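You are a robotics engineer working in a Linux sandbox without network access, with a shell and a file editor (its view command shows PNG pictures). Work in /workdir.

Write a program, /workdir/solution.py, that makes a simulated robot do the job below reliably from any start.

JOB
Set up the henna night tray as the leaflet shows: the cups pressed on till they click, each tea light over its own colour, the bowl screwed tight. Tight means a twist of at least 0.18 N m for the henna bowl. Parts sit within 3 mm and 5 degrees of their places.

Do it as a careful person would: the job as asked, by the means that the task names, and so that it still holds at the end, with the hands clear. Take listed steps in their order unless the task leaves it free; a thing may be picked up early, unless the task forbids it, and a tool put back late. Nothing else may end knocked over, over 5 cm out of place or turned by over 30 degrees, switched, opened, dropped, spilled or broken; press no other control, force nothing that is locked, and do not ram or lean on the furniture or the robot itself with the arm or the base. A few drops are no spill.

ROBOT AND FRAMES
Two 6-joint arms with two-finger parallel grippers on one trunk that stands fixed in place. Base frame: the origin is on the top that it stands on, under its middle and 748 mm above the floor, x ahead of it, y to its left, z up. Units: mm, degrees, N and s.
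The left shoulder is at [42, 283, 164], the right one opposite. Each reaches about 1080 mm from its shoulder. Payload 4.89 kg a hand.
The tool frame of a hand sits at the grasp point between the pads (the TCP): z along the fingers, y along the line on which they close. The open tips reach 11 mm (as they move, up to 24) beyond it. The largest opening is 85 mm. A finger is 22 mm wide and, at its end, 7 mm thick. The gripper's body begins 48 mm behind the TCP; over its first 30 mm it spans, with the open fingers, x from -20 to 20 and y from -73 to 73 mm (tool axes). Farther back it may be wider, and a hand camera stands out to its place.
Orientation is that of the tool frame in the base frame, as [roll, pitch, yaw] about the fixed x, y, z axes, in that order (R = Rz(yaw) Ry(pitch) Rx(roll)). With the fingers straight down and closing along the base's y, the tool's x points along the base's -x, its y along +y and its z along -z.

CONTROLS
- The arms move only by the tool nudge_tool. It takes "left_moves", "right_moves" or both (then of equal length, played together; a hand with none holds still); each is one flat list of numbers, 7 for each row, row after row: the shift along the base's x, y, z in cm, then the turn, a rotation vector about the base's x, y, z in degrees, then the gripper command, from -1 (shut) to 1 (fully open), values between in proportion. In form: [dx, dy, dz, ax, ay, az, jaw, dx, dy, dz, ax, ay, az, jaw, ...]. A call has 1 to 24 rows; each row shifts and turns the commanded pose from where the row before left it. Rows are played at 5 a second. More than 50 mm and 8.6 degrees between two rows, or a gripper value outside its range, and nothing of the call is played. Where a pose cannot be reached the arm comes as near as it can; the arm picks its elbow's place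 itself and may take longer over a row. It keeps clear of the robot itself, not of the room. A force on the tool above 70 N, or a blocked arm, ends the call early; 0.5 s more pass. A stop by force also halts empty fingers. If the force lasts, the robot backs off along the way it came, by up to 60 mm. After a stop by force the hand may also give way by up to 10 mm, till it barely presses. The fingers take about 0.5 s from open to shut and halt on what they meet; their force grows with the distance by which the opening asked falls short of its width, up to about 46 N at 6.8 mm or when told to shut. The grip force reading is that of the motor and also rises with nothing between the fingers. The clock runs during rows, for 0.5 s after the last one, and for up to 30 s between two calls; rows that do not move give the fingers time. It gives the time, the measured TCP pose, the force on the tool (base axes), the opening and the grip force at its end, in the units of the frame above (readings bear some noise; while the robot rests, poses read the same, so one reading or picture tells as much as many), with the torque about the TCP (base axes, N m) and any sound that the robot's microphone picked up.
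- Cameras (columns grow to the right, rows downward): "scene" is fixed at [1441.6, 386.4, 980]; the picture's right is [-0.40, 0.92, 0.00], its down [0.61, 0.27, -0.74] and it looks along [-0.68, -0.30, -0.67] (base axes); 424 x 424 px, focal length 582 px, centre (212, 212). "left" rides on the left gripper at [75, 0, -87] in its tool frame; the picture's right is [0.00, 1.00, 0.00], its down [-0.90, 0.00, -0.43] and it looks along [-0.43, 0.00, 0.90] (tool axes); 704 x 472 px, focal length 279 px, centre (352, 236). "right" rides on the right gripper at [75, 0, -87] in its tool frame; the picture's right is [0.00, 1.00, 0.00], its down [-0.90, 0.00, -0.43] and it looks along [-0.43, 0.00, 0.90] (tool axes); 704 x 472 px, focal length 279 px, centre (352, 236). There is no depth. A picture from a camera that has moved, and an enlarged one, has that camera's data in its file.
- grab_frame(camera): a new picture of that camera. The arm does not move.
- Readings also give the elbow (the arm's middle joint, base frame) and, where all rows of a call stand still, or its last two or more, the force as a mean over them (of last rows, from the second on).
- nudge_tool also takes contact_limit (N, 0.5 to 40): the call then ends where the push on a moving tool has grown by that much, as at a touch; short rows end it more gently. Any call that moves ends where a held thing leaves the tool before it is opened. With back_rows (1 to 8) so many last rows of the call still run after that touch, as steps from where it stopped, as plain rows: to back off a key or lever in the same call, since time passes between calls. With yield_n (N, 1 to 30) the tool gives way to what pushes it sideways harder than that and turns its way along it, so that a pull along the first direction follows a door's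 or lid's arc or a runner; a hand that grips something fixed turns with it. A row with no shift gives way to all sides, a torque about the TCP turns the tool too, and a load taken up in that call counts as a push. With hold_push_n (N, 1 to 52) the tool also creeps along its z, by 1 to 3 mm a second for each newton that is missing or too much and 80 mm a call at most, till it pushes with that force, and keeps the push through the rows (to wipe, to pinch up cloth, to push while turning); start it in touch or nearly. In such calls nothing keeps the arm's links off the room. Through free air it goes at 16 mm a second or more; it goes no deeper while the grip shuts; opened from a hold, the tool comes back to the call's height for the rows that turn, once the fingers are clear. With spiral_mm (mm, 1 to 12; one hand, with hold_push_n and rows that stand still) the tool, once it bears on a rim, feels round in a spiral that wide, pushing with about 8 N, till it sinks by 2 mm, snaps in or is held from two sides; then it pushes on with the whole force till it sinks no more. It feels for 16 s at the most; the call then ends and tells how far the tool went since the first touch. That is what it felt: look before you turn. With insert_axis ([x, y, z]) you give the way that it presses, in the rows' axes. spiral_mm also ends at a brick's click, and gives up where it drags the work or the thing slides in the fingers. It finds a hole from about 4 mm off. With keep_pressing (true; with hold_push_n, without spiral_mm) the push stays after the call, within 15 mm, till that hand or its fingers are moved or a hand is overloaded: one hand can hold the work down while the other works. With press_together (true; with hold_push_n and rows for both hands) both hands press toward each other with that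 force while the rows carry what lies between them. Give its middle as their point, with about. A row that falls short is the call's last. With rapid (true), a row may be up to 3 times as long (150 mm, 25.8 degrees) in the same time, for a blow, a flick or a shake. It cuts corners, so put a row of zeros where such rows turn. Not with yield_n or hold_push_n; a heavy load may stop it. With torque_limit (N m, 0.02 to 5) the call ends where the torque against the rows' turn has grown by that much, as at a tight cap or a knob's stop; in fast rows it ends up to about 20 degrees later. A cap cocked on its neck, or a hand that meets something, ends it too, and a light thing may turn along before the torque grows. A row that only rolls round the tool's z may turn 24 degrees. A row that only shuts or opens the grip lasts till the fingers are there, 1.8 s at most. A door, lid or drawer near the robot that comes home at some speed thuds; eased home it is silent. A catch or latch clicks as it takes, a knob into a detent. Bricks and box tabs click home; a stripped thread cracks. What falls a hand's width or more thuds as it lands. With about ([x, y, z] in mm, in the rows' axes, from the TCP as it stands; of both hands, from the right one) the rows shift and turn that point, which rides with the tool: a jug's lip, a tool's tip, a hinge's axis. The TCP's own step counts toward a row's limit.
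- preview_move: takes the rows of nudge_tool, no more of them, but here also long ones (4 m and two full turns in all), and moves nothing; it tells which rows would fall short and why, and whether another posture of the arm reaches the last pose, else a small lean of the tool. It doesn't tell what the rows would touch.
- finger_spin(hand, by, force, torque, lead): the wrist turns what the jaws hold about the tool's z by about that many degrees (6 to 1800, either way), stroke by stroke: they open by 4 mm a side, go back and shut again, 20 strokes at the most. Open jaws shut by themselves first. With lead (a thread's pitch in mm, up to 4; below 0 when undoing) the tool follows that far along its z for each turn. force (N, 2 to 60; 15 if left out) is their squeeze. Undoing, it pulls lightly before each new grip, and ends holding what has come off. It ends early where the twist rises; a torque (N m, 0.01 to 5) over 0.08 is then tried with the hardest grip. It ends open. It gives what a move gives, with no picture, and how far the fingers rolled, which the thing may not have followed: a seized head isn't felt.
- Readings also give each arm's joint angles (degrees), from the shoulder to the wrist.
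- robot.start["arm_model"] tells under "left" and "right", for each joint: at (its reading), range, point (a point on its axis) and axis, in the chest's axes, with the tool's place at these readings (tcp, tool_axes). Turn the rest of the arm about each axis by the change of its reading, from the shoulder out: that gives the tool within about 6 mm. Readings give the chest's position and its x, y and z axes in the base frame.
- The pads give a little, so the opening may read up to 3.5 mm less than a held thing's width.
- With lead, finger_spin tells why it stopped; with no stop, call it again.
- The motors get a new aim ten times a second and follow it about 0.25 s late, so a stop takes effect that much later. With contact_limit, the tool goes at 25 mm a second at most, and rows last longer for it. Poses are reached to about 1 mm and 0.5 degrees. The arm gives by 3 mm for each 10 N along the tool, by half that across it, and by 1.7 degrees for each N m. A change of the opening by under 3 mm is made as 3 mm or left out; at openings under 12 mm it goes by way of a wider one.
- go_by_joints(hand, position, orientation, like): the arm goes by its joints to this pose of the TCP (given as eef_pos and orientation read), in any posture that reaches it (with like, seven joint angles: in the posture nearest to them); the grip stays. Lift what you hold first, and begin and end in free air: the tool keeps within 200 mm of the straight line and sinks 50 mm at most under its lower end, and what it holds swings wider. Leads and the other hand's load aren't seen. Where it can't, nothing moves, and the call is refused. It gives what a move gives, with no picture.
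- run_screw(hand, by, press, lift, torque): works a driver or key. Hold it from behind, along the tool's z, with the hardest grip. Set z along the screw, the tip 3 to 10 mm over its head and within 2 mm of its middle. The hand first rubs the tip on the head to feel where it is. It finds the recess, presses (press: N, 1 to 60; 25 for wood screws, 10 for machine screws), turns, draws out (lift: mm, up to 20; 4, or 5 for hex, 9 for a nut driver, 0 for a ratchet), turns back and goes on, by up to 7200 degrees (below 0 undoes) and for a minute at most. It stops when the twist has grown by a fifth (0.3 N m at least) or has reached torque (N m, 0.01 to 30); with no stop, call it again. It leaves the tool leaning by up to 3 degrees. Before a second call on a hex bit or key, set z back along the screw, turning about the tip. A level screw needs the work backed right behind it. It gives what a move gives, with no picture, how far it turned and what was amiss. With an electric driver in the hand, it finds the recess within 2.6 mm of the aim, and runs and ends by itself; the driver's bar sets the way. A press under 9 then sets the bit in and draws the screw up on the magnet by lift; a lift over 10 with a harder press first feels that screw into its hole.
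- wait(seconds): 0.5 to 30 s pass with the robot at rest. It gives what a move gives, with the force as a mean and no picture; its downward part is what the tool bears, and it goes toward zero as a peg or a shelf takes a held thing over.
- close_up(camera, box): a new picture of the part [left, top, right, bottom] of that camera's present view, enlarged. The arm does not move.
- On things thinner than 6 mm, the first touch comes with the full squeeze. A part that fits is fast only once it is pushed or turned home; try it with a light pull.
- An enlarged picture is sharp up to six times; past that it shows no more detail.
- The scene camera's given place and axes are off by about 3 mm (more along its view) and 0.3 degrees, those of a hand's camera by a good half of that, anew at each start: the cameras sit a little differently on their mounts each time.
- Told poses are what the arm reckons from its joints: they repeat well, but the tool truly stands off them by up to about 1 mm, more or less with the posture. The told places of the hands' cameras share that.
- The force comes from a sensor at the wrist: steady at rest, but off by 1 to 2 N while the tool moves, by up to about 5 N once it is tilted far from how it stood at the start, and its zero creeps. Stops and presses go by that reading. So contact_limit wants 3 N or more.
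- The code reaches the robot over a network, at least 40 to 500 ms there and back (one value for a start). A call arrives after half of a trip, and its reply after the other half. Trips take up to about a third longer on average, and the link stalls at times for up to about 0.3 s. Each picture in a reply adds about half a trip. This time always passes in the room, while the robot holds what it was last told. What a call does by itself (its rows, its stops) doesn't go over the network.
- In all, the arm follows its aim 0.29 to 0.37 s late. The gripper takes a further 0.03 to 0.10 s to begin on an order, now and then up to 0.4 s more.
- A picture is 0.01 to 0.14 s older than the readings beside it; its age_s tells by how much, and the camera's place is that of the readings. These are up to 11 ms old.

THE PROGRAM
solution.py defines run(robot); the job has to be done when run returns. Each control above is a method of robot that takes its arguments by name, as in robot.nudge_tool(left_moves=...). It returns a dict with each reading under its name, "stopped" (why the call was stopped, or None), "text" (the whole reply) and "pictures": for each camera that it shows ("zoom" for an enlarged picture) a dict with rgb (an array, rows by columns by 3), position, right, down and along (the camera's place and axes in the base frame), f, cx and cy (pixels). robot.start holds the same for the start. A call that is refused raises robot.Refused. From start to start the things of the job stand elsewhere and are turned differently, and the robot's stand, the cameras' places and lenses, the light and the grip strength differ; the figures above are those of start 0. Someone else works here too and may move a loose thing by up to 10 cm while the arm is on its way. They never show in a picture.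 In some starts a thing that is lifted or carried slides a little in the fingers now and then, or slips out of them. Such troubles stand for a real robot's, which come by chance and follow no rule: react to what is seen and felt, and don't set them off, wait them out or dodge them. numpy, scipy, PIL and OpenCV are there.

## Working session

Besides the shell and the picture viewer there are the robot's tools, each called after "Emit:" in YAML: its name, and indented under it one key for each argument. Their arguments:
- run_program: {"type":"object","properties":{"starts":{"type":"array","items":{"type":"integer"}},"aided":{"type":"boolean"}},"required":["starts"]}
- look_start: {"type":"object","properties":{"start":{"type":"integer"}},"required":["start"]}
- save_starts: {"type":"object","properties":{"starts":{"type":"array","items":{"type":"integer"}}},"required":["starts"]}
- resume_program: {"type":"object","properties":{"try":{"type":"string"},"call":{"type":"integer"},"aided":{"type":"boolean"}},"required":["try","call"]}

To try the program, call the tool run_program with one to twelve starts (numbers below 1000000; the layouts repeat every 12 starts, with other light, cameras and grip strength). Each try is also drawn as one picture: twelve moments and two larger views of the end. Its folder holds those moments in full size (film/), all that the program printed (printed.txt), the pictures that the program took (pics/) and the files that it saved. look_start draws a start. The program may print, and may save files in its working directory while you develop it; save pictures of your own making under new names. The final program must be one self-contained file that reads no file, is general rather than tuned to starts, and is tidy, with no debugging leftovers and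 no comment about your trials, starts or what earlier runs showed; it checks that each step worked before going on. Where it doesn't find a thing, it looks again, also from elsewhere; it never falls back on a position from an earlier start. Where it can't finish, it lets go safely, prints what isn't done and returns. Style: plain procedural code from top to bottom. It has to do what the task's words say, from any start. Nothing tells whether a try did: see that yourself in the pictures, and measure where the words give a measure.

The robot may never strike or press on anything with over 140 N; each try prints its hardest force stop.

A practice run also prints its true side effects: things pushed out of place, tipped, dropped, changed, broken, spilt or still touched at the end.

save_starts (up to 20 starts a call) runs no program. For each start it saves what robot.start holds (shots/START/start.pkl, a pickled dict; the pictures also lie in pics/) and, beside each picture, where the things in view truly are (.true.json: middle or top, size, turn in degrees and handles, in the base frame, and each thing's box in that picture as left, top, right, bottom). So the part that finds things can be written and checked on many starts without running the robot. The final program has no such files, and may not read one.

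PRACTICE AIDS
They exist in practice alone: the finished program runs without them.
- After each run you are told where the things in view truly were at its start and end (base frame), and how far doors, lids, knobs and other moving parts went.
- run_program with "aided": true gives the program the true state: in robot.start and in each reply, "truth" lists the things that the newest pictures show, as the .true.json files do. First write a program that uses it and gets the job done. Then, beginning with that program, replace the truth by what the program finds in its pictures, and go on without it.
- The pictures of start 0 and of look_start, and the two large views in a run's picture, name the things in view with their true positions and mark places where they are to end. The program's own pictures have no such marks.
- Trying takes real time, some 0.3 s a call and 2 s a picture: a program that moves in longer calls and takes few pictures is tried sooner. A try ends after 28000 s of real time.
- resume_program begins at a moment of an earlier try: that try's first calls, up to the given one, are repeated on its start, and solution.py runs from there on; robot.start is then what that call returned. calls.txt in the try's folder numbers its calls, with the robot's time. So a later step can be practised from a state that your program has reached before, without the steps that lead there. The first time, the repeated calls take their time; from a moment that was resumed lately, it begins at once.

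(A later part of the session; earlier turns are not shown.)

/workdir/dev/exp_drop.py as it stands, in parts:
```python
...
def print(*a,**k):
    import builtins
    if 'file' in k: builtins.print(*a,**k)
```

Emit:
run_program:
  starts: [120,121,122,123,124,125,126,127,128,129,130,131]

```text
start 120: the simulator could not run this start; take another

start 121: the program ran to its end; ended at 902 s after 367 calls; force stops 0; side effects: none; picture: runs/035_start121/film.png
truly, at the start (base frame, mm): henna tray middle [463.0, 58.0, 42.0], turned 89.0 degrees; turned pillar middle [493.0, 428.0, 35.0], turned 88.0 degrees; cone carrier middle [558.0, 310.0, 13.0], turned 118.0 degrees; domed lid middle [586.0, -155.0, 23.0], turned 89.0 degrees; bridal henna cone middle [407.0, 277.0, 64.0], turned 88.0 degrees; tea light middle [458.0, -232.0, 12.0], turned 89.0 degrees; bridal henna cone middle [409.0, 327.0, 64.0], turned 88.0 degrees; tea light middle [547.0, -346.0, 12.0], turned -152.0 degrees; bridal henna cone middle [411.0, 377.0, 64.0], turned 88.0 degrees; tea light middle [602.0, -237.0, 12.0], turned 154.0 degrees; bridal henna cone middle [413.0, 427.0, 64.0], turned 88.0 degrees; tea light middle [514.0, -175.0, 12.0], turned 174.0 degrees; henna bowl middle [603.0, 496.0, 18.0], turned 175.0 degrees; candle cup middle [379.0, -333.0, 16.0], turned -1.0 degrees; candle cup middle [365.0, -221.0, 16.0], turned 107.0 degrees; candle cup middle [283.0, -160.0, 8.0], turned 65.0 degrees
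truly, at the end (base frame, mm): henna tray middle [461.0, 59.0, 42.0], turned 91.0 degrees; turned pillar middle [461.0, 60.0, 31.0], turned 54.0 degrees; cone carrier middle [461.0, 59.0, 71.0], turned 90.0 degrees; domed lid middle [461.0, 59.0, 133.0], turned 120.0 degrees; bridal henna cone middle [463.0, 6.0, 61.0], turned 118.0 degrees; tea light middle [531.0, -10.0, 25.0], turned 120.0 degrees; bridal henna cone middle [511.0, 60.0, 61.0], turned 178.0 degrees; tea light middle [392.0, -12.0, 25.0], turned 179.0 degrees; bridal henna cone middle [461.0, 110.0, 61.0], turned 73.0 degrees; tea light middle [391.0, 127.0, 25.0], turned 125.0 degrees; bridal henna cone middle [409.0, 60.0, 61.0], turned 133.0 degrees; tea light middle [529.0, 130.0, 25.0], turned -95.0 degrees; henna bowl middle [461.0, 59.0, 100.0], turned 86.0 degrees; candle cup middle [393.0, -11.0, 13.0], turned 15.0 degrees; candle cup middle [531.0, -9.0, 13.0], turned 123.0 degrees; candle cup middle [529.0, 129.0, 13.0], turned 142.0 degrees

start 122: the program ran to its end; ended at 810 s after 373 calls; force stops 0; side effects: none; picture: runs/035_start122/film.png
truly, at the start (base frame, mm): henna tray middle [362.0, -28.0, 42.0], turned 139.0 degrees; turned pillar middle [103.0, 259.0, 34.0], turned -47.0 degrees; cone carrier middle [222.0, 206.0, 12.0], turned 170.0 degrees; domed lid middle [571.0, -87.0, 22.0], turned -96.0 degrees; bridal henna cone middle [157.0, 66.0, 63.0], turned 140.0 degrees; tea light middle [589.0, -202.0, 11.0], turned 140.0 degrees; bridal henna cone middle [118.0, 98.0, 63.0], turned 140.0 degrees; tea light middle [744.0, -190.0, 11.0], turned 38.0 degrees; bridal henna cone middle [80.0, 130.0, 63.0], turned 140.0 degrees;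 tea light middle [673.0, -72.0, 11.0], turned -33.0 degrees; bridal henna cone middle [42.0, 162.0, 63.0], turned 140.0 degrees; tea light middle [529.0, -153.0, 11.0], turned 140.0 degrees; henna bowl middle [173.0, 319.0, 23.0], turned 50.0 degrees; candle cup middle [617.0, -351.0, 15.0], turned 127.0 degrees; candle cup middle [539.0, -262.0, 15.0], turned 50.0 degrees; candle cup middle [479.0, -213.0, 15.0], turned 50.0 degrees
truly, at the end (base frame, mm): henna tray middle [362.0, -29.0, 42.0], turned 139.0 degrees; turned pillar middle [362.0, -30.0, 31.0], turned -82.0 degrees; cone carrier middle [362.0, -29.0, 71.0], turned 139.0 degrees; domed lid middle [362.0, -29.0, 133.0], turned -77.0 degrees; bridal henna cone middle [402.0, -64.0, 60.0], turned 158.0 degrees; tea light middle [265.0, -36.0, 24.0], turned -95.0 degrees; bridal henna cone middle [396.0, 11.0, 60.0], turned -141.0 degrees; tea light middle [368.0, -128.0, 24.0], turned 86.0 degrees; bridal henna cone middle [322.0, 6.0, 60.0], turned 129.0 degrees; tea light middle [460.0, -23.0, 24.0], turned 62.0 degrees; bridal henna cone middle [329.0, -67.0, 60.0], turned -171.0 degrees; tea light middle [354.0, 69.0, 24.0], turned 69.0 degrees; henna bowl middle [362.0, -29.0, 100.0], turned -2.0 degrees; candle cup middle [368.0, -127.0, 12.0], turned 71.0 degrees; candle cup middle [355.0, 68.0, 12.0], turned 100.0 degrees; candle cup middle [459.0, -23.0, 12.0], turned 53.0 degrees

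start 123: the program ran to its end; ended at 786 s after 341 calls; force stops 0; side effects: none; picture: runs/035_start123/film.png
truly, at the start (base frame, mm): henna tray middle [484.0, 24.0, 39.0], turned 90.0 degrees; turned pillar middle [479.0, 399.0, 31.0], turned 88.0 degrees; cone carrier middle [545.0, 281.0, 9.0], turned 118.0 degrees; domed lid middle [583.0, -172.0, 19.0], turned -76.0 degrees; bridal henna cone middle [394.0, 247.0, 60.0], turned 88.0 degrees; tea light middle [535.0, -251.0, 8.0], turned -89.0 degrees; bridal henna cone middle [396.0, 297.0, 60.0], turned 88.0 degrees; tea light middle [603.0, -357.0, 8.0], turned 46.0 degrees; bridal henna cone middle [397.0, 347.0, 60.0], turned 88.0 degrees; tea light middle [592.0, -280.0, 8.0], turned -33.0 degrees; bridal henna cone middle [399.0, 397.0, 60.0], turned 88.0 degrees; tea light middle [459.0, -182.0, 8.0], turned 88.0 degrees; henna bowl middle [604.0, 389.0, 20.0], turned -2.0 degrees; candle cup middle [376.0, -335.0, 12.0], turned -2.0 degrees; candle cup middle [364.0, -259.0, 12.0], turned -120.0 degrees; candle cup middle [341.0, -183.0, 12.0], turned 84.0 degrees
truly, at the end (base frame, mm): henna tray middle [483.0, 26.0, 39.0], turned 93.0 degrees; turned pillar middle [483.0, 26.0, 28.0], turned 41.0 degrees; cone carrier middle [482.0, 26.0, 68.0], turned 93.0 degrees; domed lid middle [483.0, 26.0, 130.0], turned -58.0 degrees; bridal henna cone middle [486.0, -25.0, 57.0], turned 108.0 degrees; tea light middle [555.0, -40.0, 21.0], turned 35.0 degrees; bridal henna cone middle [535.0, 29.0, 57.0], turned -149.0 degrees; tea light middle [417.0, -47.0, 21.0], turned 4.0 degrees; bridal henna cone middle [480.0, 78.0, 57.0], turned 91.0 degrees; tea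 light middle [410.0, 92.0, 21.0], turned 19.0 degrees; bridal henna cone middle [430.0, 22.0, 57.0], turned 137.0 degrees; tea light middle [548.0, 99.0, 21.0], turned 91.0 degrees; henna bowl middle [483.0, 26.0, 97.0], turned -71.0 degrees; candle cup middle [410.0, 92.0, 9.0], turned 121.0 degrees; candle cup middle [548.0, 99.0, 9.0], turned -132.0 degrees; candle cup middle [555.0, -39.0, 9.0], turned -168.0 degrees

start 124: the program ran to its end; ended at 809 s after 379 calls; force stops 0; side effects: none; picture: runs/035_start124/film.png
truly, at the start (base frame, mm): henna tray middle [358.0, 28.0, 38.0], turned 47.0 degrees; turned pillar middle [612.0, 297.0, 30.0], turned 47.0 degrees; cone carrier middle [586.0, 165.0, 8.0], turned 77.0 degrees; domed lid middle [308.0, -208.0, 18.0], turned 49.0 degrees; bridal henna cone middle [448.0, 237.0, 59.0], turned 47.0 degrees; tea light middle [161.0, -183.0, 7.0], turned 49.0 degrees; bridal henna cone middle [482.0, 274.0, 59.0], turned 47.0 degrees; tea light middle [209.0, -346.0, 7.0], turned -115.0 degrees; bridal henna cone middle [516.0, 311.0, 59.0], turned 47.0 degrees; tea light middle [238.0, -250.0, 7.0], turned 49.0 degrees; bridal henna cone middle [550.0, 348.0, 59.0], turned 47.0 degrees; tea light middle [212.0, -125.0, 7.0], turned 49.0 degrees; henna bowl middle [763.0, 250.0, 14.0], turned -178.0 degrees; candle cup middle [30.0, -179.0, 11.0], turned -166.0 degrees; candle cup middle [115.0, -140.0, 11.0], turned 66.0 degrees; candle cup middle [137.0, -45.0, 11.0], turned 63.0 degrees
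truly, at the end (base frame, mm): henna tray middle [355.0, 24.0, 38.0], turned 43.0 degrees; turned pillar middle [354.0, 25.0, 27.0], turned 1.0 degrees; cone carrier middle [355.0, 24.0, 67.0], turned 43.0 degrees; domed lid middle [355.0, 24.0, 129.0], turned 62.0 degrees; bridal henna cone middle [394.0, 60.0, 56.0], turned -135.0 degrees; tea light middle [358.0, 122.0, 20.0], turned 167.0 degrees; bridal henna cone middle [319.0, 63.0, 56.0], turned 106.0 degrees; tea light middle [453.0, 22.0, 20.0], turned -86.0 degrees; bridal henna cone middle [317.0, -11.0, 56.0], turned 45.0 degrees; tea light middle [351.0, -74.0, 20.0], turned 151.0 degrees; bridal henna cone middle [391.0, -14.0, 56.0], turned 75.0 degrees; tea light middle [257.0, 28.0, 20.0], turned -13.0 degrees; henna bowl middle [355.0, 24.0, 96.0], turned -101.0 degrees; candle cup middle [453.0, 21.0, 8.0], turned 132.0 degrees; candle cup middle [257.0, 27.0, 8.0], turned 19.0 degrees; candle cup middle [358.0, 122.0, 8.0], turned 46.0 degrees

start 125: the simulator could not run this start; take another

start 126: the program ran to its end; ended at 1247 s after 482 calls; force stops 0; side effects: none; picture: runs/035_start126/film.png
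truly, at the start (base frame, mm): henna tray middle [502.0, 59.0, 39.0], turned 97.0 degrees; turned pillar middle [468.0, 419.0, 31.0], turned 94.0 degrees; cone carrier middle [608.0, 304.0, 9.0], turned 178.0 degrees; domed lid middle [638.0, -137.0, 19.0], turned -145.0 degrees; bridal henna cone middle [399.0, 259.0, 60.0], turned 94.0 degrees; tea light middle [531.0, -235.0, 8.0], turned -20.0 degrees; bridal henna cone middle [395.0, 309.0, 60.0], turned 94.0 degrees; tea light middle [464.0, -237.0, 8.0], turned -59.0 degrees; bridal henna cone middle [392.0, 359.0, 60.0], turned 94.0 degrees; tea light middle [606.0, -234.0, 8.0], turned 94.0 degrees; bridal henna cone middle [389.0, 408.0, 60.0], turned 94.0 degrees; tea light middle [520.0, -168.0, 8.0], turned -49.0 degrees; henna bowl middle [311.0, 420.0, 15.0], turned 35.0 degrees; candle cup middle [431.0, -323.0, 12.0], turned 4.0 degrees; candle cup middle [392.0, -251.0, 12.0], turned -180.0 degrees; candle cup middle [366.0, -174.0, 9.0], turned -25.0 degrees
truly, at the end (base frame, mm): henna tray middle [500.0, 59.0, 39.0], turned 97.0 degrees; turned pillar middle [500.0, 59.0, 28.0], turned 56.0 degrees; cone carrier middle [500.0, 59.0, 68.0], turned -173.0 degrees; domed lid middle [501.0, 60.0, 130.0], turned -124.0 degrees; bridal henna cone middle [506.0, 7.0, 57.0], turned -110.0 degrees; tea light middle [423.0, 120.0, 22.0], turned -59.0 degrees; bridal henna cone middle [552.0, 65.0, 57.0], turned -170.0 degrees; tea light middle [438.0, -18.0, 22.0], turned -113.0 degrees; bridal henna cone middle [494.0, 110.0, 57.0], turned 85.0 degrees; tea light middle [577.0, -2.0, 22.0], turned -155.0 degrees; bridal henna cone middle [450.0, 54.0, 57.0], turned 136.0 degrees; tea light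 middle [561.0, 137.0, 22.0], turned 33.0 degrees; henna bowl middle [500.0, 59.0, 97.0], turned -26.0 degrees; candle cup middle [423.0, 120.0, 10.0], turned 55.0 degrees; candle cup middle [561.0, 136.0, 10.0], turned -83.0 degrees; candle cup middle [577.0, -1.0, 10.0], turned 27.0 degrees
Setback: the left hand did not arrive (stopped in row 4 (left hand): the held thing left the tool; the commanded pose is now the measured one).

start 127: the program ran to its end; ended at 1018 s after 397 calls; force stops 0; side effects: none; picture: runs/035_start127/film.png
truly, at the start (base frame, mm): henna tray middle [341.0, 43.0, 39.0], turned 48.0 degrees; turned pillar middle [603.0, 307.0, 31.0], turned 48.0 degrees; cone carrier middle [631.0, 148.0, 9.0], turned 159.0 degrees; domed lid middle [302.0, -182.0, 19.0], turned -114.0 degrees; bridal henna cone middle [440.0, 244.0, 60.0], turned 48.0 degrees; tea light middle [173.0, -229.0, 8.0], turned 150.0 degrees; bridal henna cone middle [474.0, 281.0, 60.0], turned 48.0 degrees; tea light middle [186.0, -362.0, 8.0], turned -58.0 degrees; bridal henna cone middle [507.0, 319.0, 60.0], turned 48.0 degrees; tea light middle [264.0, -257.0, 8.0], turned -160.0 degrees; bridal henna cone middle [540.0, 356.0, 60.0], turned 48.0 degrees; tea light middle [229.0, -146.0, 8.0], turned 23.0 degrees; henna bowl middle [697.0, 266.0, 20.0], turned 55.0 degrees; candle cup middle [49.0, -189.0, 12.0], turned -42.0 degrees; candle cup middle [68.0, -103.0, 12.0], turned 128.0 degrees; candle cup middle [124.0, -20.0, 9.0], turned -149.0 degrees
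truly, at the end (base frame, mm): henna tray middle [340.0, 41.0, 39.0], turned 50.0 degrees; turned pillar middle [340.0, 41.0, 28.0], turned 24.0 degrees; cone carrier middle [340.0, 41.0, 68.0], turned 140.0 degrees; domed lid middle [340.0, 40.0, 130.0], turned -95.0 degrees; bridal henna cone middle [375.0, 81.0, 57.0], turned -112.0 degrees; tea light middle [348.0, -57.0, 21.0], turned -100.0 degrees; bridal henna cone middle [300.0, 74.0, 57.0], turned 114.0 degrees; tea light middle [438.0, 49.0, 21.0], turned 7.0 degrees; bridal henna cone middle [306.0, 0.0, 57.0], turned 53.0 degrees; tea light middle [331.0, 139.0, 21.0], turned -36.0 degrees; bridal henna cone middle [379.0, 7.0, 57.0], turned 128.0 degrees; tea light middle [243.0, 33.0, 21.0], turned -32.0 degrees; henna bowl middle [340.0, 41.0, 97.0], turned 49.0 degrees; candle cup middle [348.0, -57.0, 9.0], turned 83.0 degrees; candle cup middle [242.0, 32.0, 9.0], turned 133.0 degrees; candle cup middle [332.0, 138.0, 9.0], turned 164.0 degrees

start 128: the simulator could not run this start; take another

start 129: the program ran to its end; ended at 911 s after 350 calls; force stops 0; side effects: none; picture: runs/035_start129/film.png
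truly, at the start (base frame, mm): henna tray middle [384.0, 23.0, 45.0], turned 44.0 degrees; turned pillar middle [653.0, 253.0, 38.0], turned 67.0 degrees; cone carrier middle [618.0, 122.0, 16.0], turned -29.0 degrees; domed lid middle [292.0, -212.0, 26.0], turned 36.0 degrees; bridal henna cone middle [467.0, 239.0, 67.0], turned 45.0 degrees; tea light middle [176.0, -169.0, 15.0], turned 3.0 degrees; bridal henna cone middle [502.0, 274.0, 67.0], turned 45.0 degrees; tea light middle [121.0, -308.0, 15.0], turned 139.0 degrees; bridal henna cone middle [538.0, 309.0, 67.0], turned 45.0 degrees; tea light middle [209.0, -218.0, 15.0], turned 119.0 degrees; bridal henna cone middle [573.0, 344.0, 67.0], turned 45.0 degrees; tea light middle [280.0, -134.0, 15.0], turned -70.0 degrees; henna bowl middle [747.0, 188.0, 27.0], turned 51.0 degrees; candle cup middle [45.0, -139.0, 19.0], turned -54.0 degrees; candle cup middle [108.0, -93.0, 19.0], turned -54.0 degrees; candle cup middle [165.0, -19.0, 19.0], turned -50.0 degrees
truly, at the end (base frame, mm): henna tray middle [381.0, 23.0, 45.0], turned 44.0 degrees; turned pillar middle [381.0, 23.0, 34.0], turned 34.0 degrees; cone carrier middle [381.0, 22.0, 74.0], turned -46.0 degrees; domed lid middle [380.0, 23.0, 136.0], turned 66.0 degrees; bridal henna cone middle [418.0, 57.0, 64.0], turned -137.0 degrees; tea light middle [383.0, 121.0, 28.0], turned 107.0 degrees; bridal henna cone middle [344.0, 60.0, 64.0], turned -47.0 degrees; tea light middle [478.0, 20.0, 28.0], turned 124.0 degrees; bridal henna cone middle [342.0, -15.0, 64.0], turned 43.0 degrees; tea light middle [379.0, -75.0, 28.0], turned -137.0 degrees; bridal henna cone middle [417.0, -16.0, 64.0], turned 88.0 degrees; tea light middle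 [283.0, 25.0, 28.0], turned -131.0 degrees; henna bowl middle [381.0, 23.0, 103.0], turned 2.0 degrees; candle cup middle [479.0, 21.0, 16.0], turned 14.0 degrees; candle cup middle [283.0, 25.0, 16.0], turned -55.0 degrees; candle cup middle [383.0, 121.0, 16.0], turned -127.0 degrees
Setback: the cup is no longer where it was.

start 130: the program ran to its end; ended at 897 s after 349 calls; force stops 0; side effects: none; picture: runs/035_start130/film.png
truly, at the start (base frame, mm): henna tray middle [531.0, -22.0, 41.0], turned 86.0 degrees; turned pillar middle [544.0, 341.0, 33.0], turned 86.0 degrees; cone carrier middle [605.0, 221.0, 11.0], turned 116.0 degrees; domed lid middle [604.0, -216.0, 21.0], turned 78.0 degrees; bridal henna cone middle [452.0, 192.0, 62.0], turned 86.0 degrees; tea light middle [504.0, -306.0, 10.0], turned -128.0 degrees; bridal henna cone middle [456.0, 242.0, 62.0], turned 86.0 degrees; tea light middle [597.0, -414.0, 10.0], turned 26.0 degrees; bridal henna cone middle [460.0, 292.0, 62.0], turned 86.0 degrees; tea light middle [627.0, -333.0, 10.0], turned -57.0 degrees; bridal henna cone middle [464.0, 342.0, 62.0], turned 86.0 degrees; tea light middle [522.0, -224.0, 10.0], turned 29.0 degrees; henna bowl middle [714.0, 388.0, 17.0], turned -43.0 degrees; candle cup middle [402.0, -388.0, 14.0], turned -4.0 degrees; candle cup middle [408.0, -311.0, 14.0], turned -4.0 degrees; candle cup middle [354.0, -233.0, 10.0], turned -163.0 degrees
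truly, at the end (base frame, mm): henna tray middle [530.0, -20.0, 41.0], turned 96.0 degrees; turned pillar middle [530.0, -20.0, 30.0], turned 60.0 degrees; cone carrier middle [531.0, -20.0, 70.0], turned 96.0 degrees; domed lid middle [531.0, -20.0, 132.0], turned 99.0 degrees; bridal henna cone middle [526.0, 30.0, 59.0], turned 77.0 degrees; tea light middle [454.0, 43.0, 24.0], turned -17.0 degrees; bridal henna cone middle [478.0, -26.0, 59.0], turned -179.0 degrees; tea light middle [593.0, 56.0, 24.0], turned 135.0 degrees; bridal henna cone middle [536.0, -71.0, 59.0], turned 106.0 degrees; tea light middle [606.0, -83.0, 24.0], turned 63.0 degrees; bridal henna cone middle [583.0, -15.0, 59.0], turned 166.0 degrees; tea light middle [468.0, -97.0, 24.0], turned -25.0 degrees; henna bowl middle [530.0, -20.0, 99.0], turned -144.0 degrees; candle cup middle [592.0, 56.0, 12.0], turned -48.0 degrees; candle cup middle [468.0, -96.0, 12.0], turned 90.0 degrees; candle cup middle [454.0, 42.0, 12.0], turned -108.0 degrees
Setback: the light is no longer where it was.

start 131: the program ran to its end; ended at 887 s after 378 calls; force stops 0; side effects: none; picture: runs/035_start131/film.png
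truly, at the start (base frame, mm): henna tray middle [351.0, -62.0, 41.0], turned 134.0 degrees; turned pillar middle [74.0, 191.0, 34.0], turned 138.0 degrees; cone carrier middle [206.0, 167.0, 12.0], turned 168.0 degrees; domed lid middle [589.0, -89.0, 22.0], turned -129.0 degrees; bridal henna cone middle [136.0, 28.0, 63.0], turned 138.0 degrees; tea light middle [575.0, -254.0, 11.0], turned -14.0 degrees; bridal henna cone middle [99.0, 62.0, 63.0], turned 138.0 degrees; tea light middle [735.0, -223.0, 11.0], turned 46.0 degrees; bridal henna cone middle [61.0, 95.0, 63.0], turned 138.0 degrees; tea light middle [637.0, -155.0, 11.0], turned -112.0 degrees; bridal henna cone middle [24.0, 128.0, 63.0], turned 138.0 degrees; tea light middle [491.0, -185.0, 11.0], turned -40.0 degrees; henna bowl middle [160.0, 281.0, 23.0], turned 48.0 degrees; candle cup middle [575.0, -390.0, 15.0], turned 25.0 degrees; candle cup middle [500.0, -320.0, 15.0], turned 123.0 degrees; candle cup middle [408.0, -294.0, 12.0], turned 7.0 degrees
truly, at the end (base frame, mm): henna tray middle [350.0, -64.0, 41.0], turned 134.0 degrees; turned pillar middle [350.0, -64.0, 30.0], turned 97.0 degrees; cone carrier middle [350.0, -64.0, 70.0], turned 134.0 degrees; domed lid middle [351.0, -64.0, 132.0], turned -115.0 degrees; bridal henna cone middle [385.0, -102.0, 60.0], turned 152.0 degrees; tea light middle [252.0, -64.0, 24.0], turned 119.0 degrees; bridal henna cone middle [389.0, -27.0, 60.0], turned -118.0 degrees; tea light middle [350.0, -162.0, 24.0], turned 90.0 degrees; bridal henna cone middle [314.0, -26.0, 60.0], turned 122.0 degrees; tea light middle [449.0, -66.0, 24.0], turned 142.0 degrees; bridal henna cone middle [313.0, -101.0, 60.0], turned -102.0 degrees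; tea light middle [351.0, 34.0, 24.0], turned -56.0 degrees; henna bowl middle [350.0, -64.0, 99.0], turned -11.0 degrees; candle cup middle [349.0, -162.0, 12.0], turned 100.0 degrees; candle cup middle [352.0, 33.0, 12.0], turned 62.0 degrees; candle cup middle [448.0, -66.0, 12.0], turned 148.0 degrees
Setback: the cup is no longer where it was.
Setback: the cone does not come to rest over its place.
```

```bash
cd /workdir && cmp solution.py runs/035_start126/solution.py && echo "solution.py is the build of run 035"
cat > /tmp/chk.py <<'E'
import numpy as np
# start: tray(x,y,turn), carrier turn, centred parts, cones, lights
R={121:((461,59,91),90,[(461,60),(461,59),(461,59),(461,59)],[(463,6),(511,60),(461,110),(409,60)],[(531,-10),(392,-12),(391,127),(529,130)]),
122:((362,-29,139),139,[(362,-30),(362,-29),(362,-29),(362,-29)],[(402,-64),(396,11),(322,6),(329,-67)],[(265,-36),(368,-128),(460,-23),(354,69)]),
123:((483,26,93),93,[(483,26),(482,26),(483,26),(483,26)],[(486,-25),(535,29),(480,78),(430,22)],[(555,-40),(417,-47),(410,92),(548,99)]),
124:((355,24,43),43,[(354,25),(355,24),(355,24),(355,24)],[(394,60),(319,63),(317,-11),(391,-14)],[(358,122),(453,22),(351,-74),(257,28)]),
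126:((500,59,97),-173,[(500,59),(500,59),(501,60),(500,59)],[(506,7),(552,65),(494,110),(450,54)],[(423,120),(438,-18),(577,-2),(561,137)]),
127:((340,41,50),140,[(340,41),(340,41),(340,40),(340,41)],[(375,81),(300,74),(306,0),(379,7)],[(348,-57),(438,49),(331,139),(243,33)]),
129:((381,23,44),-46,[(381,23),(381,22),(380,23),(381,23)],[(418,57),(344,60),(342,-15),(417,-16)],[(383,121),(478,20),(379,-75),(283,25)]),
130:((530,-20,96),96,[(530,-20),(531,-20),(531,-20),(530,-20)],[(526,30),(478,-26),(536,-71),(583,-15)],[(454,43),(593,56),(606,-83),(468,-97)]),
131:((350,-64,134),134,[(350,-64),(350,-64),(351,-64),(350,-64)],[(385,-102),(389,-27),(314,-26),(313,-101)],[(252,-64),(350,-162),(449,-66),(351,34)])}
def ring(t,r,a0): return np.array([(t[0]+r*np.cos(np.radians(t[2]+a0+90*k)),t[1]+r*np.sin(np.radians(t[2]+a0+90*k))) for k in range(4)])
def worst(P,Q): return max(np.linalg.norm(Q-p,axis=1).min() for p in np.array(P))
for s,(t,c,mid,cones,lights) in R.items():
    print(s,'centred %.1f cones %.1f lights %.1f carrier turn %d'%(worst(mid,np.array([t[:2]])),worst(cones,ring(t,52,0)),worst(lights,ring(t,98,45)),(c-t[2]+45)%90-45))
E
./py /tmp/chk.py
```

```text
solution.py is the build of run 035
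121 centred 1.0 cones 2.0 lights 1.1 carrier turn -1
122 centred 1.0 cones 1.7 lights 1.5 carrier turn 0
123 centred 1.0 cones 1.7 lights 0.9 carrier turn 0
124 centred 1.4 cones 1.1 lights 1.4 carrier turn 0
126 centred 1.4 cones 2.1 lights 1.7 carrier turn 0
127 centred 1.0 cones 1.6 lights 0.8 carrier turn 0
129 centred 1.0 cones 2.5 lights 1.6 carrier turn 0
130 centred 1.0 cones 2.2 lights 1.3 carrier turn 0
131 centred 1.0 cones 1.8 lights 1.7 carrier turn 0
```

View /workdir/runs/035_start126/film.png

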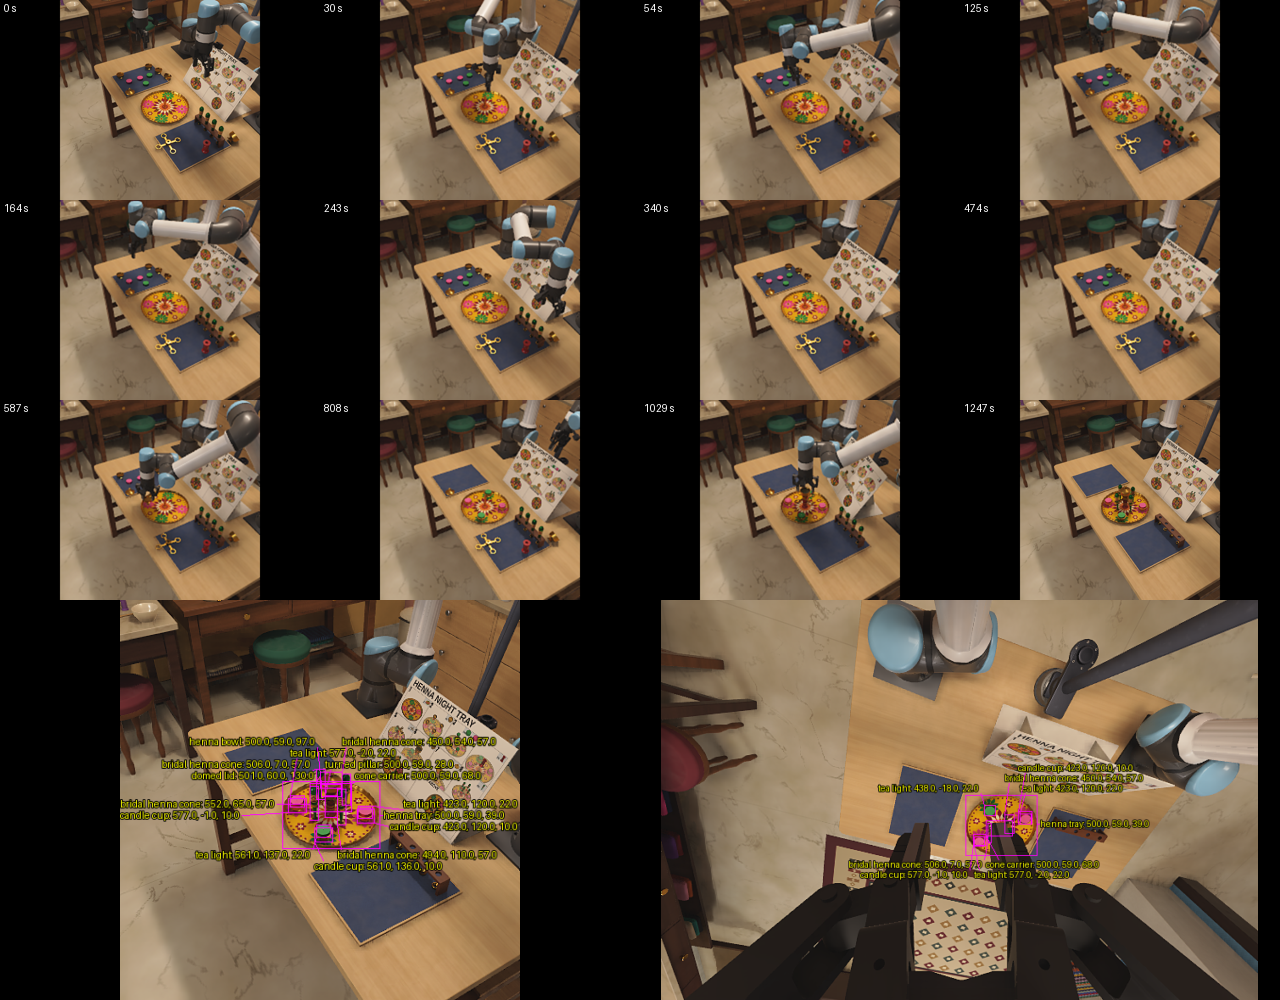

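Emit:
run_program:
  starts: [132,133,134,135,136,137,138,140,141,144,149,152]

```text
start 132: the simulator could not run this start; take another

start 133: the program ran to its end; ended at 982 s after 357 calls; force stops 0; side effects: none; picture: runs/036_start133/film.png
truly, at the start (base frame, mm): henna tray middle [463.0, 58.0, 43.0], turned 89.0 degrees; turned pillar middle [493.0, 428.0, 35.0], turned 88.0 degrees; cone carrier middle [558.0, 310.0, 13.0], turned 118.0 degrees; domed lid middle [586.0, -155.0, 23.0], turned 89.0 degrees; bridal henna cone middle [407.0, 277.0, 64.0], turned 88.0 degrees; tea light middle [458.0, -232.0, 12.0], turned 89.0 degrees; bridal henna cone middle [409.0, 327.0, 64.0], turned 88.0 degrees; tea light middle [547.0, -346.0, 12.0], turned -152.0 degrees; bridal henna cone middle [411.0, 377.0, 64.0], turned 88.0 degrees; tea light middle [602.0, -237.0, 12.0], turned 154.0 degrees; bridal henna cone middle [413.0, 427.0, 64.0], turned 88.0 degrees; tea light middle [514.0, -175.0, 12.0], turned 174.0 degrees; henna bowl middle [603.0, 496.0, 19.0], turned 175.0 degrees; candle cup middle [379.0, -333.0, 16.0], turned -1.0 degrees; candle cup middle [365.0, -221.0, 16.0], turned 107.0 degrees; candle cup middle [283.0, -160.0, 8.0], turned 65.0 degrees
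truly, at the end (base frame, mm): henna tray middle [461.0, 58.0, 43.0], turned 89.0 degrees; turned pillar middle [460.0, 58.0, 32.0], turned 50.0 degrees; cone carrier middle [461.0, 58.0, 72.0], turned 89.0 degrees; domed lid middle [461.0, 58.0, 134.0], turned 118.0 degrees; bridal henna cone middle [459.0, 7.0, 61.0], turned 102.0 degrees; tea light middle [529.0, -13.0, 26.0], turned 118.0 degrees; bridal henna cone middle [514.0, 57.0, 61.0], turned 176.0 degrees; tea light middle [390.0, -10.0, 26.0], turned -167.0 degrees; bridal henna cone middle [463.0, 109.0, 61.0], turned 71.0 degrees; tea light middle [393.0, 129.0, 26.0], turned 123.0 degrees; bridal henna cone middle [410.0, 60.0, 61.0], turned 131.0 degrees; tea light middle [531.0, 126.0, 26.0], turned -97.0 degrees; henna bowl middle [461.0, 58.0, 101.0], turned 81.0 degrees; candle cup middle [390.0, -10.0, 14.0], turned 13.0 degrees; candle cup middle [528.0, -13.0, 14.0], turned -150.0 degrees; candle cup middle [531.0, 126.0, 14.0], turned 4.0 degrees

start 134: the program ran to its end; ended at 883 s after 387 calls; force stops 0; side effects: none; picture: runs/036_start134/film.png
truly, at the start (base frame, mm): henna tray middle [362.0, -28.0, 39.0], turned 139.0 degrees; turned pillar middle [103.0, 259.0, 31.0], turned -47.0 degrees; cone carrier middle [222.0, 206.0, 9.0], turned 170.0 degrees; domed lid middle [571.0, -87.0, 19.0], turned -96.0 degrees; bridal henna cone middle [157.0, 66.0, 60.0], turned 140.0 degrees; tea light middle [589.0, -202.0, 8.0], turned 140.0 degrees; bridal henna cone middle [118.0, 98.0, 60.0], turned 140.0 degrees; tea light middle [744.0, -190.0, 8.0], turned 38.0 degrees; bridal henna cone middle [80.0, 130.0, 60.0], turned 140.0 degrees; tea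 light middle [673.0, -72.0, 8.0], turned -33.0 degrees; bridal henna cone middle [42.0, 162.0, 60.0], turned 140.0 degrees; tea light middle [529.0, -153.0, 8.0], turned 140.0 degrees; henna bowl middle [173.0, 319.0, 20.0], turned 50.0 degrees; candle cup middle [617.0, -351.0, 12.0], turned 127.0 degrees; candle cup middle [539.0, -262.0, 12.0], turned 50.0 degrees; candle cup middle [479.0, -213.0, 12.0], turned 50.0 degrees
truly, at the end (base frame, mm): henna tray middle [360.0, -31.0, 39.0], turned 146.0 degrees; turned pillar middle [360.0, -31.0, 28.0], turned -73.0 degrees; cone carrier middle [360.0, -31.0, 68.0], turned 146.0 degrees; domed lid middle [360.0, -30.0, 130.0], turned -68.0 degrees; bridal henna cone middle [403.0, -59.0, 57.0], turned 151.0 degrees; tea light middle [263.0, -48.0, 21.0], turned -89.0 degrees; bridal henna cone middle [389.0, 13.0, 57.0], turned -135.0 degrees; tea light middle [378.0, -127.0, 21.0], turned 94.0 degrees; bridal henna cone middle [316.0, -2.0, 57.0], turned 135.0 degrees; tea light middle [456.0, -13.0, 21.0], turned -83.0 degrees; bridal henna cone middle [329.0, -73.0, 57.0], turned -174.0 degrees; tea light middle [341.0, 66.0, 21.0], turned 136.0 degrees; henna bowl middle [360.0, -31.0, 97.0], turned -7.0 degrees; candle cup middle [378.0, -127.0, 9.0], turned 62.0 degrees; candle cup middle [342.0, 66.0, 9.0], turned 150.0 degrees; candle cup middle [456.0, -13.0, 9.0], turned 0.0 degrees
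Setback: the part is not in the fingers.
Setback: the lid is no longer where it was.

start 135: the simulator could not run this start; take another

start 136: the simulator could not run this start; take another

start 137: the simulator could not run this start; take another

start 138: the program ran to its end; ended at 896 s after 370 calls; force stops 0; side effects: none; picture: runs/036_start138/film.png
truly, at the start (base frame, mm): henna tray middle [502.0, 59.0, 44.0], turned 97.0 degrees; turned pillar middle [468.0, 419.0, 36.0], turned 94.0 degrees; cone carrier middle [608.0, 304.0, 14.0], turned 178.0 degrees; domed lid middle [638.0, -137.0, 24.0], turned -145.0 degrees; bridal henna cone middle [399.0, 259.0, 65.0], turned 94.0 degrees; tea light middle [531.0, -235.0, 13.0], turned -20.0 degrees; bridal henna cone middle [395.0, 309.0, 65.0], turned 94.0 degrees; tea light middle [464.0, -237.0, 13.0], turned -59.0 degrees; bridal henna cone middle [392.0, 359.0, 65.0], turned 94.0 degrees; tea light middle [606.0, -234.0, 13.0], turned 94.0 degrees; bridal henna cone middle [389.0, 408.0, 65.0], turned 94.0 degrees; tea light middle [520.0, -168.0, 13.0], turned -49.0 degrees; henna bowl middle [311.0, 420.0, 20.0], turned 35.0 degrees; candle cup middle [431.0, -323.0, 17.0], turned 4.0 degrees; candle cup middle [392.0, -251.0, 17.0], turned -180.0 degrees; candle cup middle [366.0, -174.0, 14.0], turned -25.0 degrees
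truly, at the end (base frame, mm): henna tray middle [499.0, 59.0, 44.0], turned 105.0 degrees; turned pillar middle [499.0, 59.0, 33.0], turned 63.0 degrees; cone carrier middle [499.0, 59.0, 73.0], turned -165.0 degrees; domed lid middle [500.0, 59.0, 135.0], turned -129.0 degrees; bridal henna cone middle [512.0, 8.0, 62.0], turned 121.0 degrees; tea light middle [584.0, 10.0, 26.0], turned 114.0 degrees; bridal henna cone middle [550.0, 73.0, 62.0], turned -161.0 degrees; tea light middle [450.0, -26.0, 26.0], turned -104.0 degrees; bridal henna cone middle [486.0, 109.0, 62.0], turned 93.0 degrees; tea light middle [413.0, 108.0, 26.0], turned 81.0 degrees; bridal henna cone middle [448.0, 47.0, 62.0], turned 123.0 degrees; tea light middle [548.0, 145.0, 26.0], turned 41.0 degrees; henna bowl middle [499.0, 59.0, 102.0], turned -178.0 degrees; candle cup middle [414.0, 108.0, 14.0], turned 64.0 degrees; candle cup middle [548.0, 144.0, 14.0], turned -75.0 degrees; candle cup middle [584.0, 10.0, 14.0], turned 39.0 degrees
Setback: the light is no longer where it was.

start 140: the program ran to its end; ended at 422 s after 208 calls; force stops 0; side effects: none; picture: runs/036_start140/film.png
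truly, at the start (base frame, mm): henna tray middle [351.0, 1.0, 37.0], turned 44.0 degrees; turned pillar middle [643.0, 247.0, 29.0], turned 40.0 degrees; cone carrier middle [552.0, 121.0, 7.0], turned -142.0 degrees; domed lid middle [242.0, -195.0, 17.0], turned -52.0 degrees; bridal henna cone middle [472.0, 209.0, 58.0], turned 40.0 degrees; tea light middle [130.0, -207.0, 6.0], turned 166.0 degrees; bridal henna cone middle [511.0, 241.0, 58.0], turned 40.0 degrees; tea light middle [167.0, -388.0, 6.0], turned -20.0 degrees; bridal henna cone middle [549.0, 273.0, 58.0], turned 40.0 degrees; tea light middle [186.0, -264.0, 6.0], turned -113.0 degrees; bridal henna cone middle [588.0, 305.0, 58.0], turned 40.0 degrees; tea light middle [202.0, -144.0, 6.0], turned 43.0 degrees; henna bowl middle [734.0, 180.0, 18.0], turned -162.0 degrees; candle cup middle [6.0, -188.0, 10.0], turned -13.0 degrees; candle cup middle [91.0, -141.0, 10.0], turned -47.0 degrees; candle cup middle [148.0, -87.0, 10.0], turned -47.0 degrees
truly, at the end (base frame, mm): henna tray middle [351.0, 0.0, 37.0], turned 44.0 degrees; turned pillar middle [643.0, 247.0, 29.0], turned 40.0 degrees; cone carrier middle [552.0, 121.0, 7.0], turned -142.0 degrees; domed lid middle [242.0, -195.0, 17.0], turned -52.0 degrees; bridal henna cone middle [472.0, 209.0, 58.0], turned 40.0 degrees; tea light middle [353.0, 98.0, 19.0], turned -75.0 degrees; bridal henna cone middle [511.0, 241.0, 58.0], turned 40.0 degrees; tea light middle [189.0, -344.0, 6.0], turned -20.0 degrees; bridal henna cone middle [549.0, 273.0, 58.0], turned 40.0 degrees; tea light middle [348.0, -97.0, 19.0], turned -10.0 degrees; bridal henna cone middle [588.0, 305.0, 58.0], turned 40.0 degrees; tea light middle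 [252.0, 3.0, 19.0], turned -18.0 degrees; henna bowl middle [734.0, 180.0, 18.0], turned -162.0 degrees; candle cup middle [449.0, -2.0, 7.0], turned -75.0 degrees; candle cup middle [253.0, 3.0, 7.0], turned -93.0 degrees; candle cup middle [353.0, 98.0, 7.0], turned -63.0 degrees
Setback: the right hand did not arrive (out of reach).
Setback: the light cannot be set in this grip.
Setback: the right hand did not arrive (out of reach).
Setback: the light cannot be set in this grip.
Setback: the right hand did not arrive (out of reach).
Setback: the light cannot be set in this grip.
Setback: the right hand did not arrive (out of reach).
Setback: the light cannot be set in this grip.
Setback: the light cannot be set in this grip.
Not done: setting a green light.
Not done: setting a pillar.
Not done: setting a carrier.
Not done: setting a bowl.
Not done: setting a lid.
Not done: setting a cone.
Not done: setting a cone.
Not done: setting a cone.
Not done: setting a cone.
Setback: the right hand did not arrive (out of reach).
Setback: the right hand did not arrive (out of reach).
Setback: the right hand did not arrive (out of reach).
Setback: the right hand did not arrive (out of reach).

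start 141: the program ran to its end; ended at 759 s after 340 calls; force stops 0; side effects: none; picture: runs/036_start141/film.png
truly, at the start (base frame, mm): henna tray middle [384.0, 23.0, 45.0], turned 44.0 degrees; turned pillar middle [653.0, 253.0, 37.0], turned 67.0 degrees; cone carrier middle [618.0, 122.0, 15.0], turned -29.0 degrees; domed lid middle [292.0, -212.0, 25.0], turned 36.0 degrees; bridal henna cone middle [467.0, 239.0, 66.0], turned 45.0 degrees; tea light middle [176.0, -169.0, 14.0], turned 3.0 degrees; bridal henna cone middle [502.0, 274.0, 66.0], turned 45.0 degrees; tea light middle [121.0, -308.0, 14.0], turned 139.0 degrees; bridal henna cone middle [538.0, 309.0, 66.0], turned 45.0 degrees; tea light middle [209.0, -218.0, 14.0], turned 119.0 degrees; bridal henna cone middle [573.0, 344.0, 66.0], turned 45.0 degrees; tea light middle [280.0, -134.0, 14.0], turned -70.0 degrees; henna bowl middle [747.0, 188.0, 26.0], turned 51.0 degrees; candle cup middle [45.0, -139.0, 18.0], turned -54.0 degrees; candle cup middle [108.0, -93.0, 18.0], turned -54.0 degrees; candle cup middle [165.0, -19.0, 18.0], turned -50.0 degrees
truly, at the end (base frame, mm): henna tray middle [383.0, 24.0, 45.0], turned 44.0 degrees; turned pillar middle [383.0, 24.0, 34.0], turned 35.0 degrees; cone carrier middle [383.0, 24.0, 74.0], turned -46.0 degrees; domed lid middle [383.0, 24.0, 136.0], turned 66.0 degrees; bridal henna cone middle [419.0, 60.0, 63.0], turned -136.0 degrees; tea light middle [384.0, 121.0, 27.0], turned 107.0 degrees; bridal henna cone middle [347.0, 60.0, 63.0], turned 103.0 degrees; tea light middle [480.0, 22.0, 27.0], turned -132.0 degrees; bridal henna cone middle [346.0, -11.0, 63.0], turned 59.0 degrees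; tea light middle [382.0, -74.0, 27.0], turned -137.0 degrees; bridal henna cone middle [420.0, -14.0, 63.0], turned 74.0 degrees; tea light middle [284.0, 26.0, 27.0], turned -131.0 degrees; henna bowl middle [383.0, 24.0, 103.0], turned -2.0 degrees; candle cup middle [481.0, 23.0, 15.0], turned -114.0 degrees; candle cup middle [285.0, 25.0, 15.0], turned -54.0 degrees; candle cup middle [384.0, 122.0, 15.0], turned -111.0 degrees

start 144: the program ran to its end; ended at 761 s after 347 calls; force stops 0; side effects: none; picture: runs/036_start144/film.png
truly, at the start (base frame, mm): henna tray middle [359.0, 49.0, 40.0], turned 48.0 degrees; turned pillar middle [639.0, 292.0, 32.0], turned 47.0 degrees; cone carrier middle [612.0, 160.0, 10.0], turned 77.0 degrees; domed lid middle [350.0, -216.0, 20.0], turned -151.0 degrees; bridal henna cone middle [475.0, 232.0, 61.0], turned 47.0 degrees; tea light middle [209.0, -171.0, 9.0], turned 137.0 degrees; bridal henna cone middle [509.0, 269.0, 61.0], turned 47.0 degrees; tea light middle [226.0, -322.0, 9.0], turned 89.0 degrees; bridal henna cone middle [543.0, 306.0, 61.0], turned 47.0 degrees; tea light middle [307.0, -274.0, 9.0], turned 46.0 degrees; bridal henna cone middle [576.0, 342.0, 61.0], turned 47.0 degrees; tea light middle [298.0, -151.0, 9.0], turned -13.0 degrees; henna bowl middle [783.0, 204.0, 21.0], turned -87.0 degrees; candle cup middle [55.0, -197.0, 13.0], turned 24.0 degrees; candle cup middle [131.0, -129.0, 13.0], turned -46.0 degrees; candle cup middle [168.0, -52.0, 13.0], turned -82.0 degrees
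truly, at the end (base frame, mm): henna tray middle [357.0, 47.0, 40.0], turned 57.0 degrees; turned pillar middle [357.0, 48.0, 29.0], turned 65.0 degrees; cone carrier middle [357.0, 47.0, 69.0], turned 57.0 degrees; domed lid middle [357.0, 47.0, 131.0], turned -124.0 degrees; bridal henna cone middle [385.0, 92.0, 58.0], turned -106.0 degrees; tea light middle [337.0, 144.0, 22.0], turned -90.0 degrees; bridal henna cone middle [313.0, 76.0, 58.0], turned 104.0 degrees; tea light middle [453.0, 68.0, 22.0], turned 41.0 degrees; bridal henna cone middle [327.0, 5.0, 58.0], turned 59.0 degrees; tea light middle [377.0, -50.0, 22.0], turned -168.0 degrees; bridal henna cone middle [401.0, 18.0, 58.0], turned 134.0 degrees; tea light middle [260.0, 27.0, 22.0], turned -61.0 degrees; henna bowl middle [357.0, 47.0, 98.0], turned -91.0 degrees; candle cup middle [453.0, 67.0, 10.0], turned -25.0 degrees; candle cup middle [261.0, 27.0, 10.0], turned 12.0 degrees; candle cup middle [337.0, 143.0, 10.0], turned -70.0 degrees
Setback: the cup is no longer where it was.

start 149: the program ran to its end; ended at 689 s after 320 calls; force stops 0; side effects: none; picture: runs/036_start149/film.png
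truly, at the start (base frame, mm): henna tray middle [368.0, 48.0, 38.0], turned 39.0 degrees; turned pillar middle [677.0, 248.0, 30.0], turned 37.0 degrees; cone carrier middle [629.0, 122.0, 8.0], turned 67.0 degrees; domed lid middle [302.0, -186.0, 18.0], turned 138.0 degrees; bridal henna cone middle [506.0, 217.0, 59.0], turned 37.0 degrees; tea light middle [152.0, -136.0, 7.0], turned 67.0 degrees; bridal henna cone middle [545.0, 248.0, 59.0], turned 37.0 degrees; tea light middle [188.0, -301.0, 7.0], turned -90.0 degrees; bridal henna cone middle [585.0, 278.0, 59.0], turned 37.0 degrees; tea light middle [227.0, -226.0, 7.0], turned 35.0 degrees; bridal henna cone middle [625.0, 308.0, 59.0], turned 37.0 degrees; tea light middle [240.0, -140.0, 7.0], turned -78.0 degrees; henna bowl middle [749.0, 146.0, 19.0], turned -53.0 degrees; candle cup middle [52.0, -146.0, 11.0], turned 53.0 degrees; candle cup middle [99.0, -93.0, 11.0], turned -51.0 degrees; candle cup middle [193.0, -36.0, 11.0], turned -72.0 degrees
truly, at the end (base frame, mm): henna tray middle [365.0, 45.0, 38.0], turned 37.0 degrees; turned pillar middle [365.0, 45.0, 27.0], turned 1.0 degrees; cone carrier middle [366.0, 45.0, 67.0], turned 37.0 degrees; domed lid middle [366.0, 44.0, 129.0], turned 161.0 degrees; bridal henna cone middle [408.0, 77.0, 56.0], turned -135.0 degrees; tea light middle [378.0, 142.0, 20.0], turned 45.0 degrees; bridal henna cone middle [333.0, 86.0, 56.0], turned 105.0 degrees; tea light middle [463.0, 32.0, 20.0], turned -97.0 degrees; bridal henna cone middle [325.0, 15.0, 56.0], turned 45.0 degrees; tea light middle [352.0, -52.0, 20.0], turned 148.0 degrees; bridal henna cone middle [397.0, 2.0, 56.0], turned 90.0 degrees; tea light middle [268.0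, 58.0, 20.0], turned -131.0 degrees; henna bowl middle [365.0, 45.0, 96.0], turned -65.0 degrees; candle cup middle [352.0, -52.0, 8.0], turned -179.0 degrees; candle cup middle [268.0, 58.0, 8.0], turned -59.0 degrees; candle cup middle [378.0, 142.0, 8.0], turned -80.0 degrees

start 152: the simulator could not run this start; take another
```

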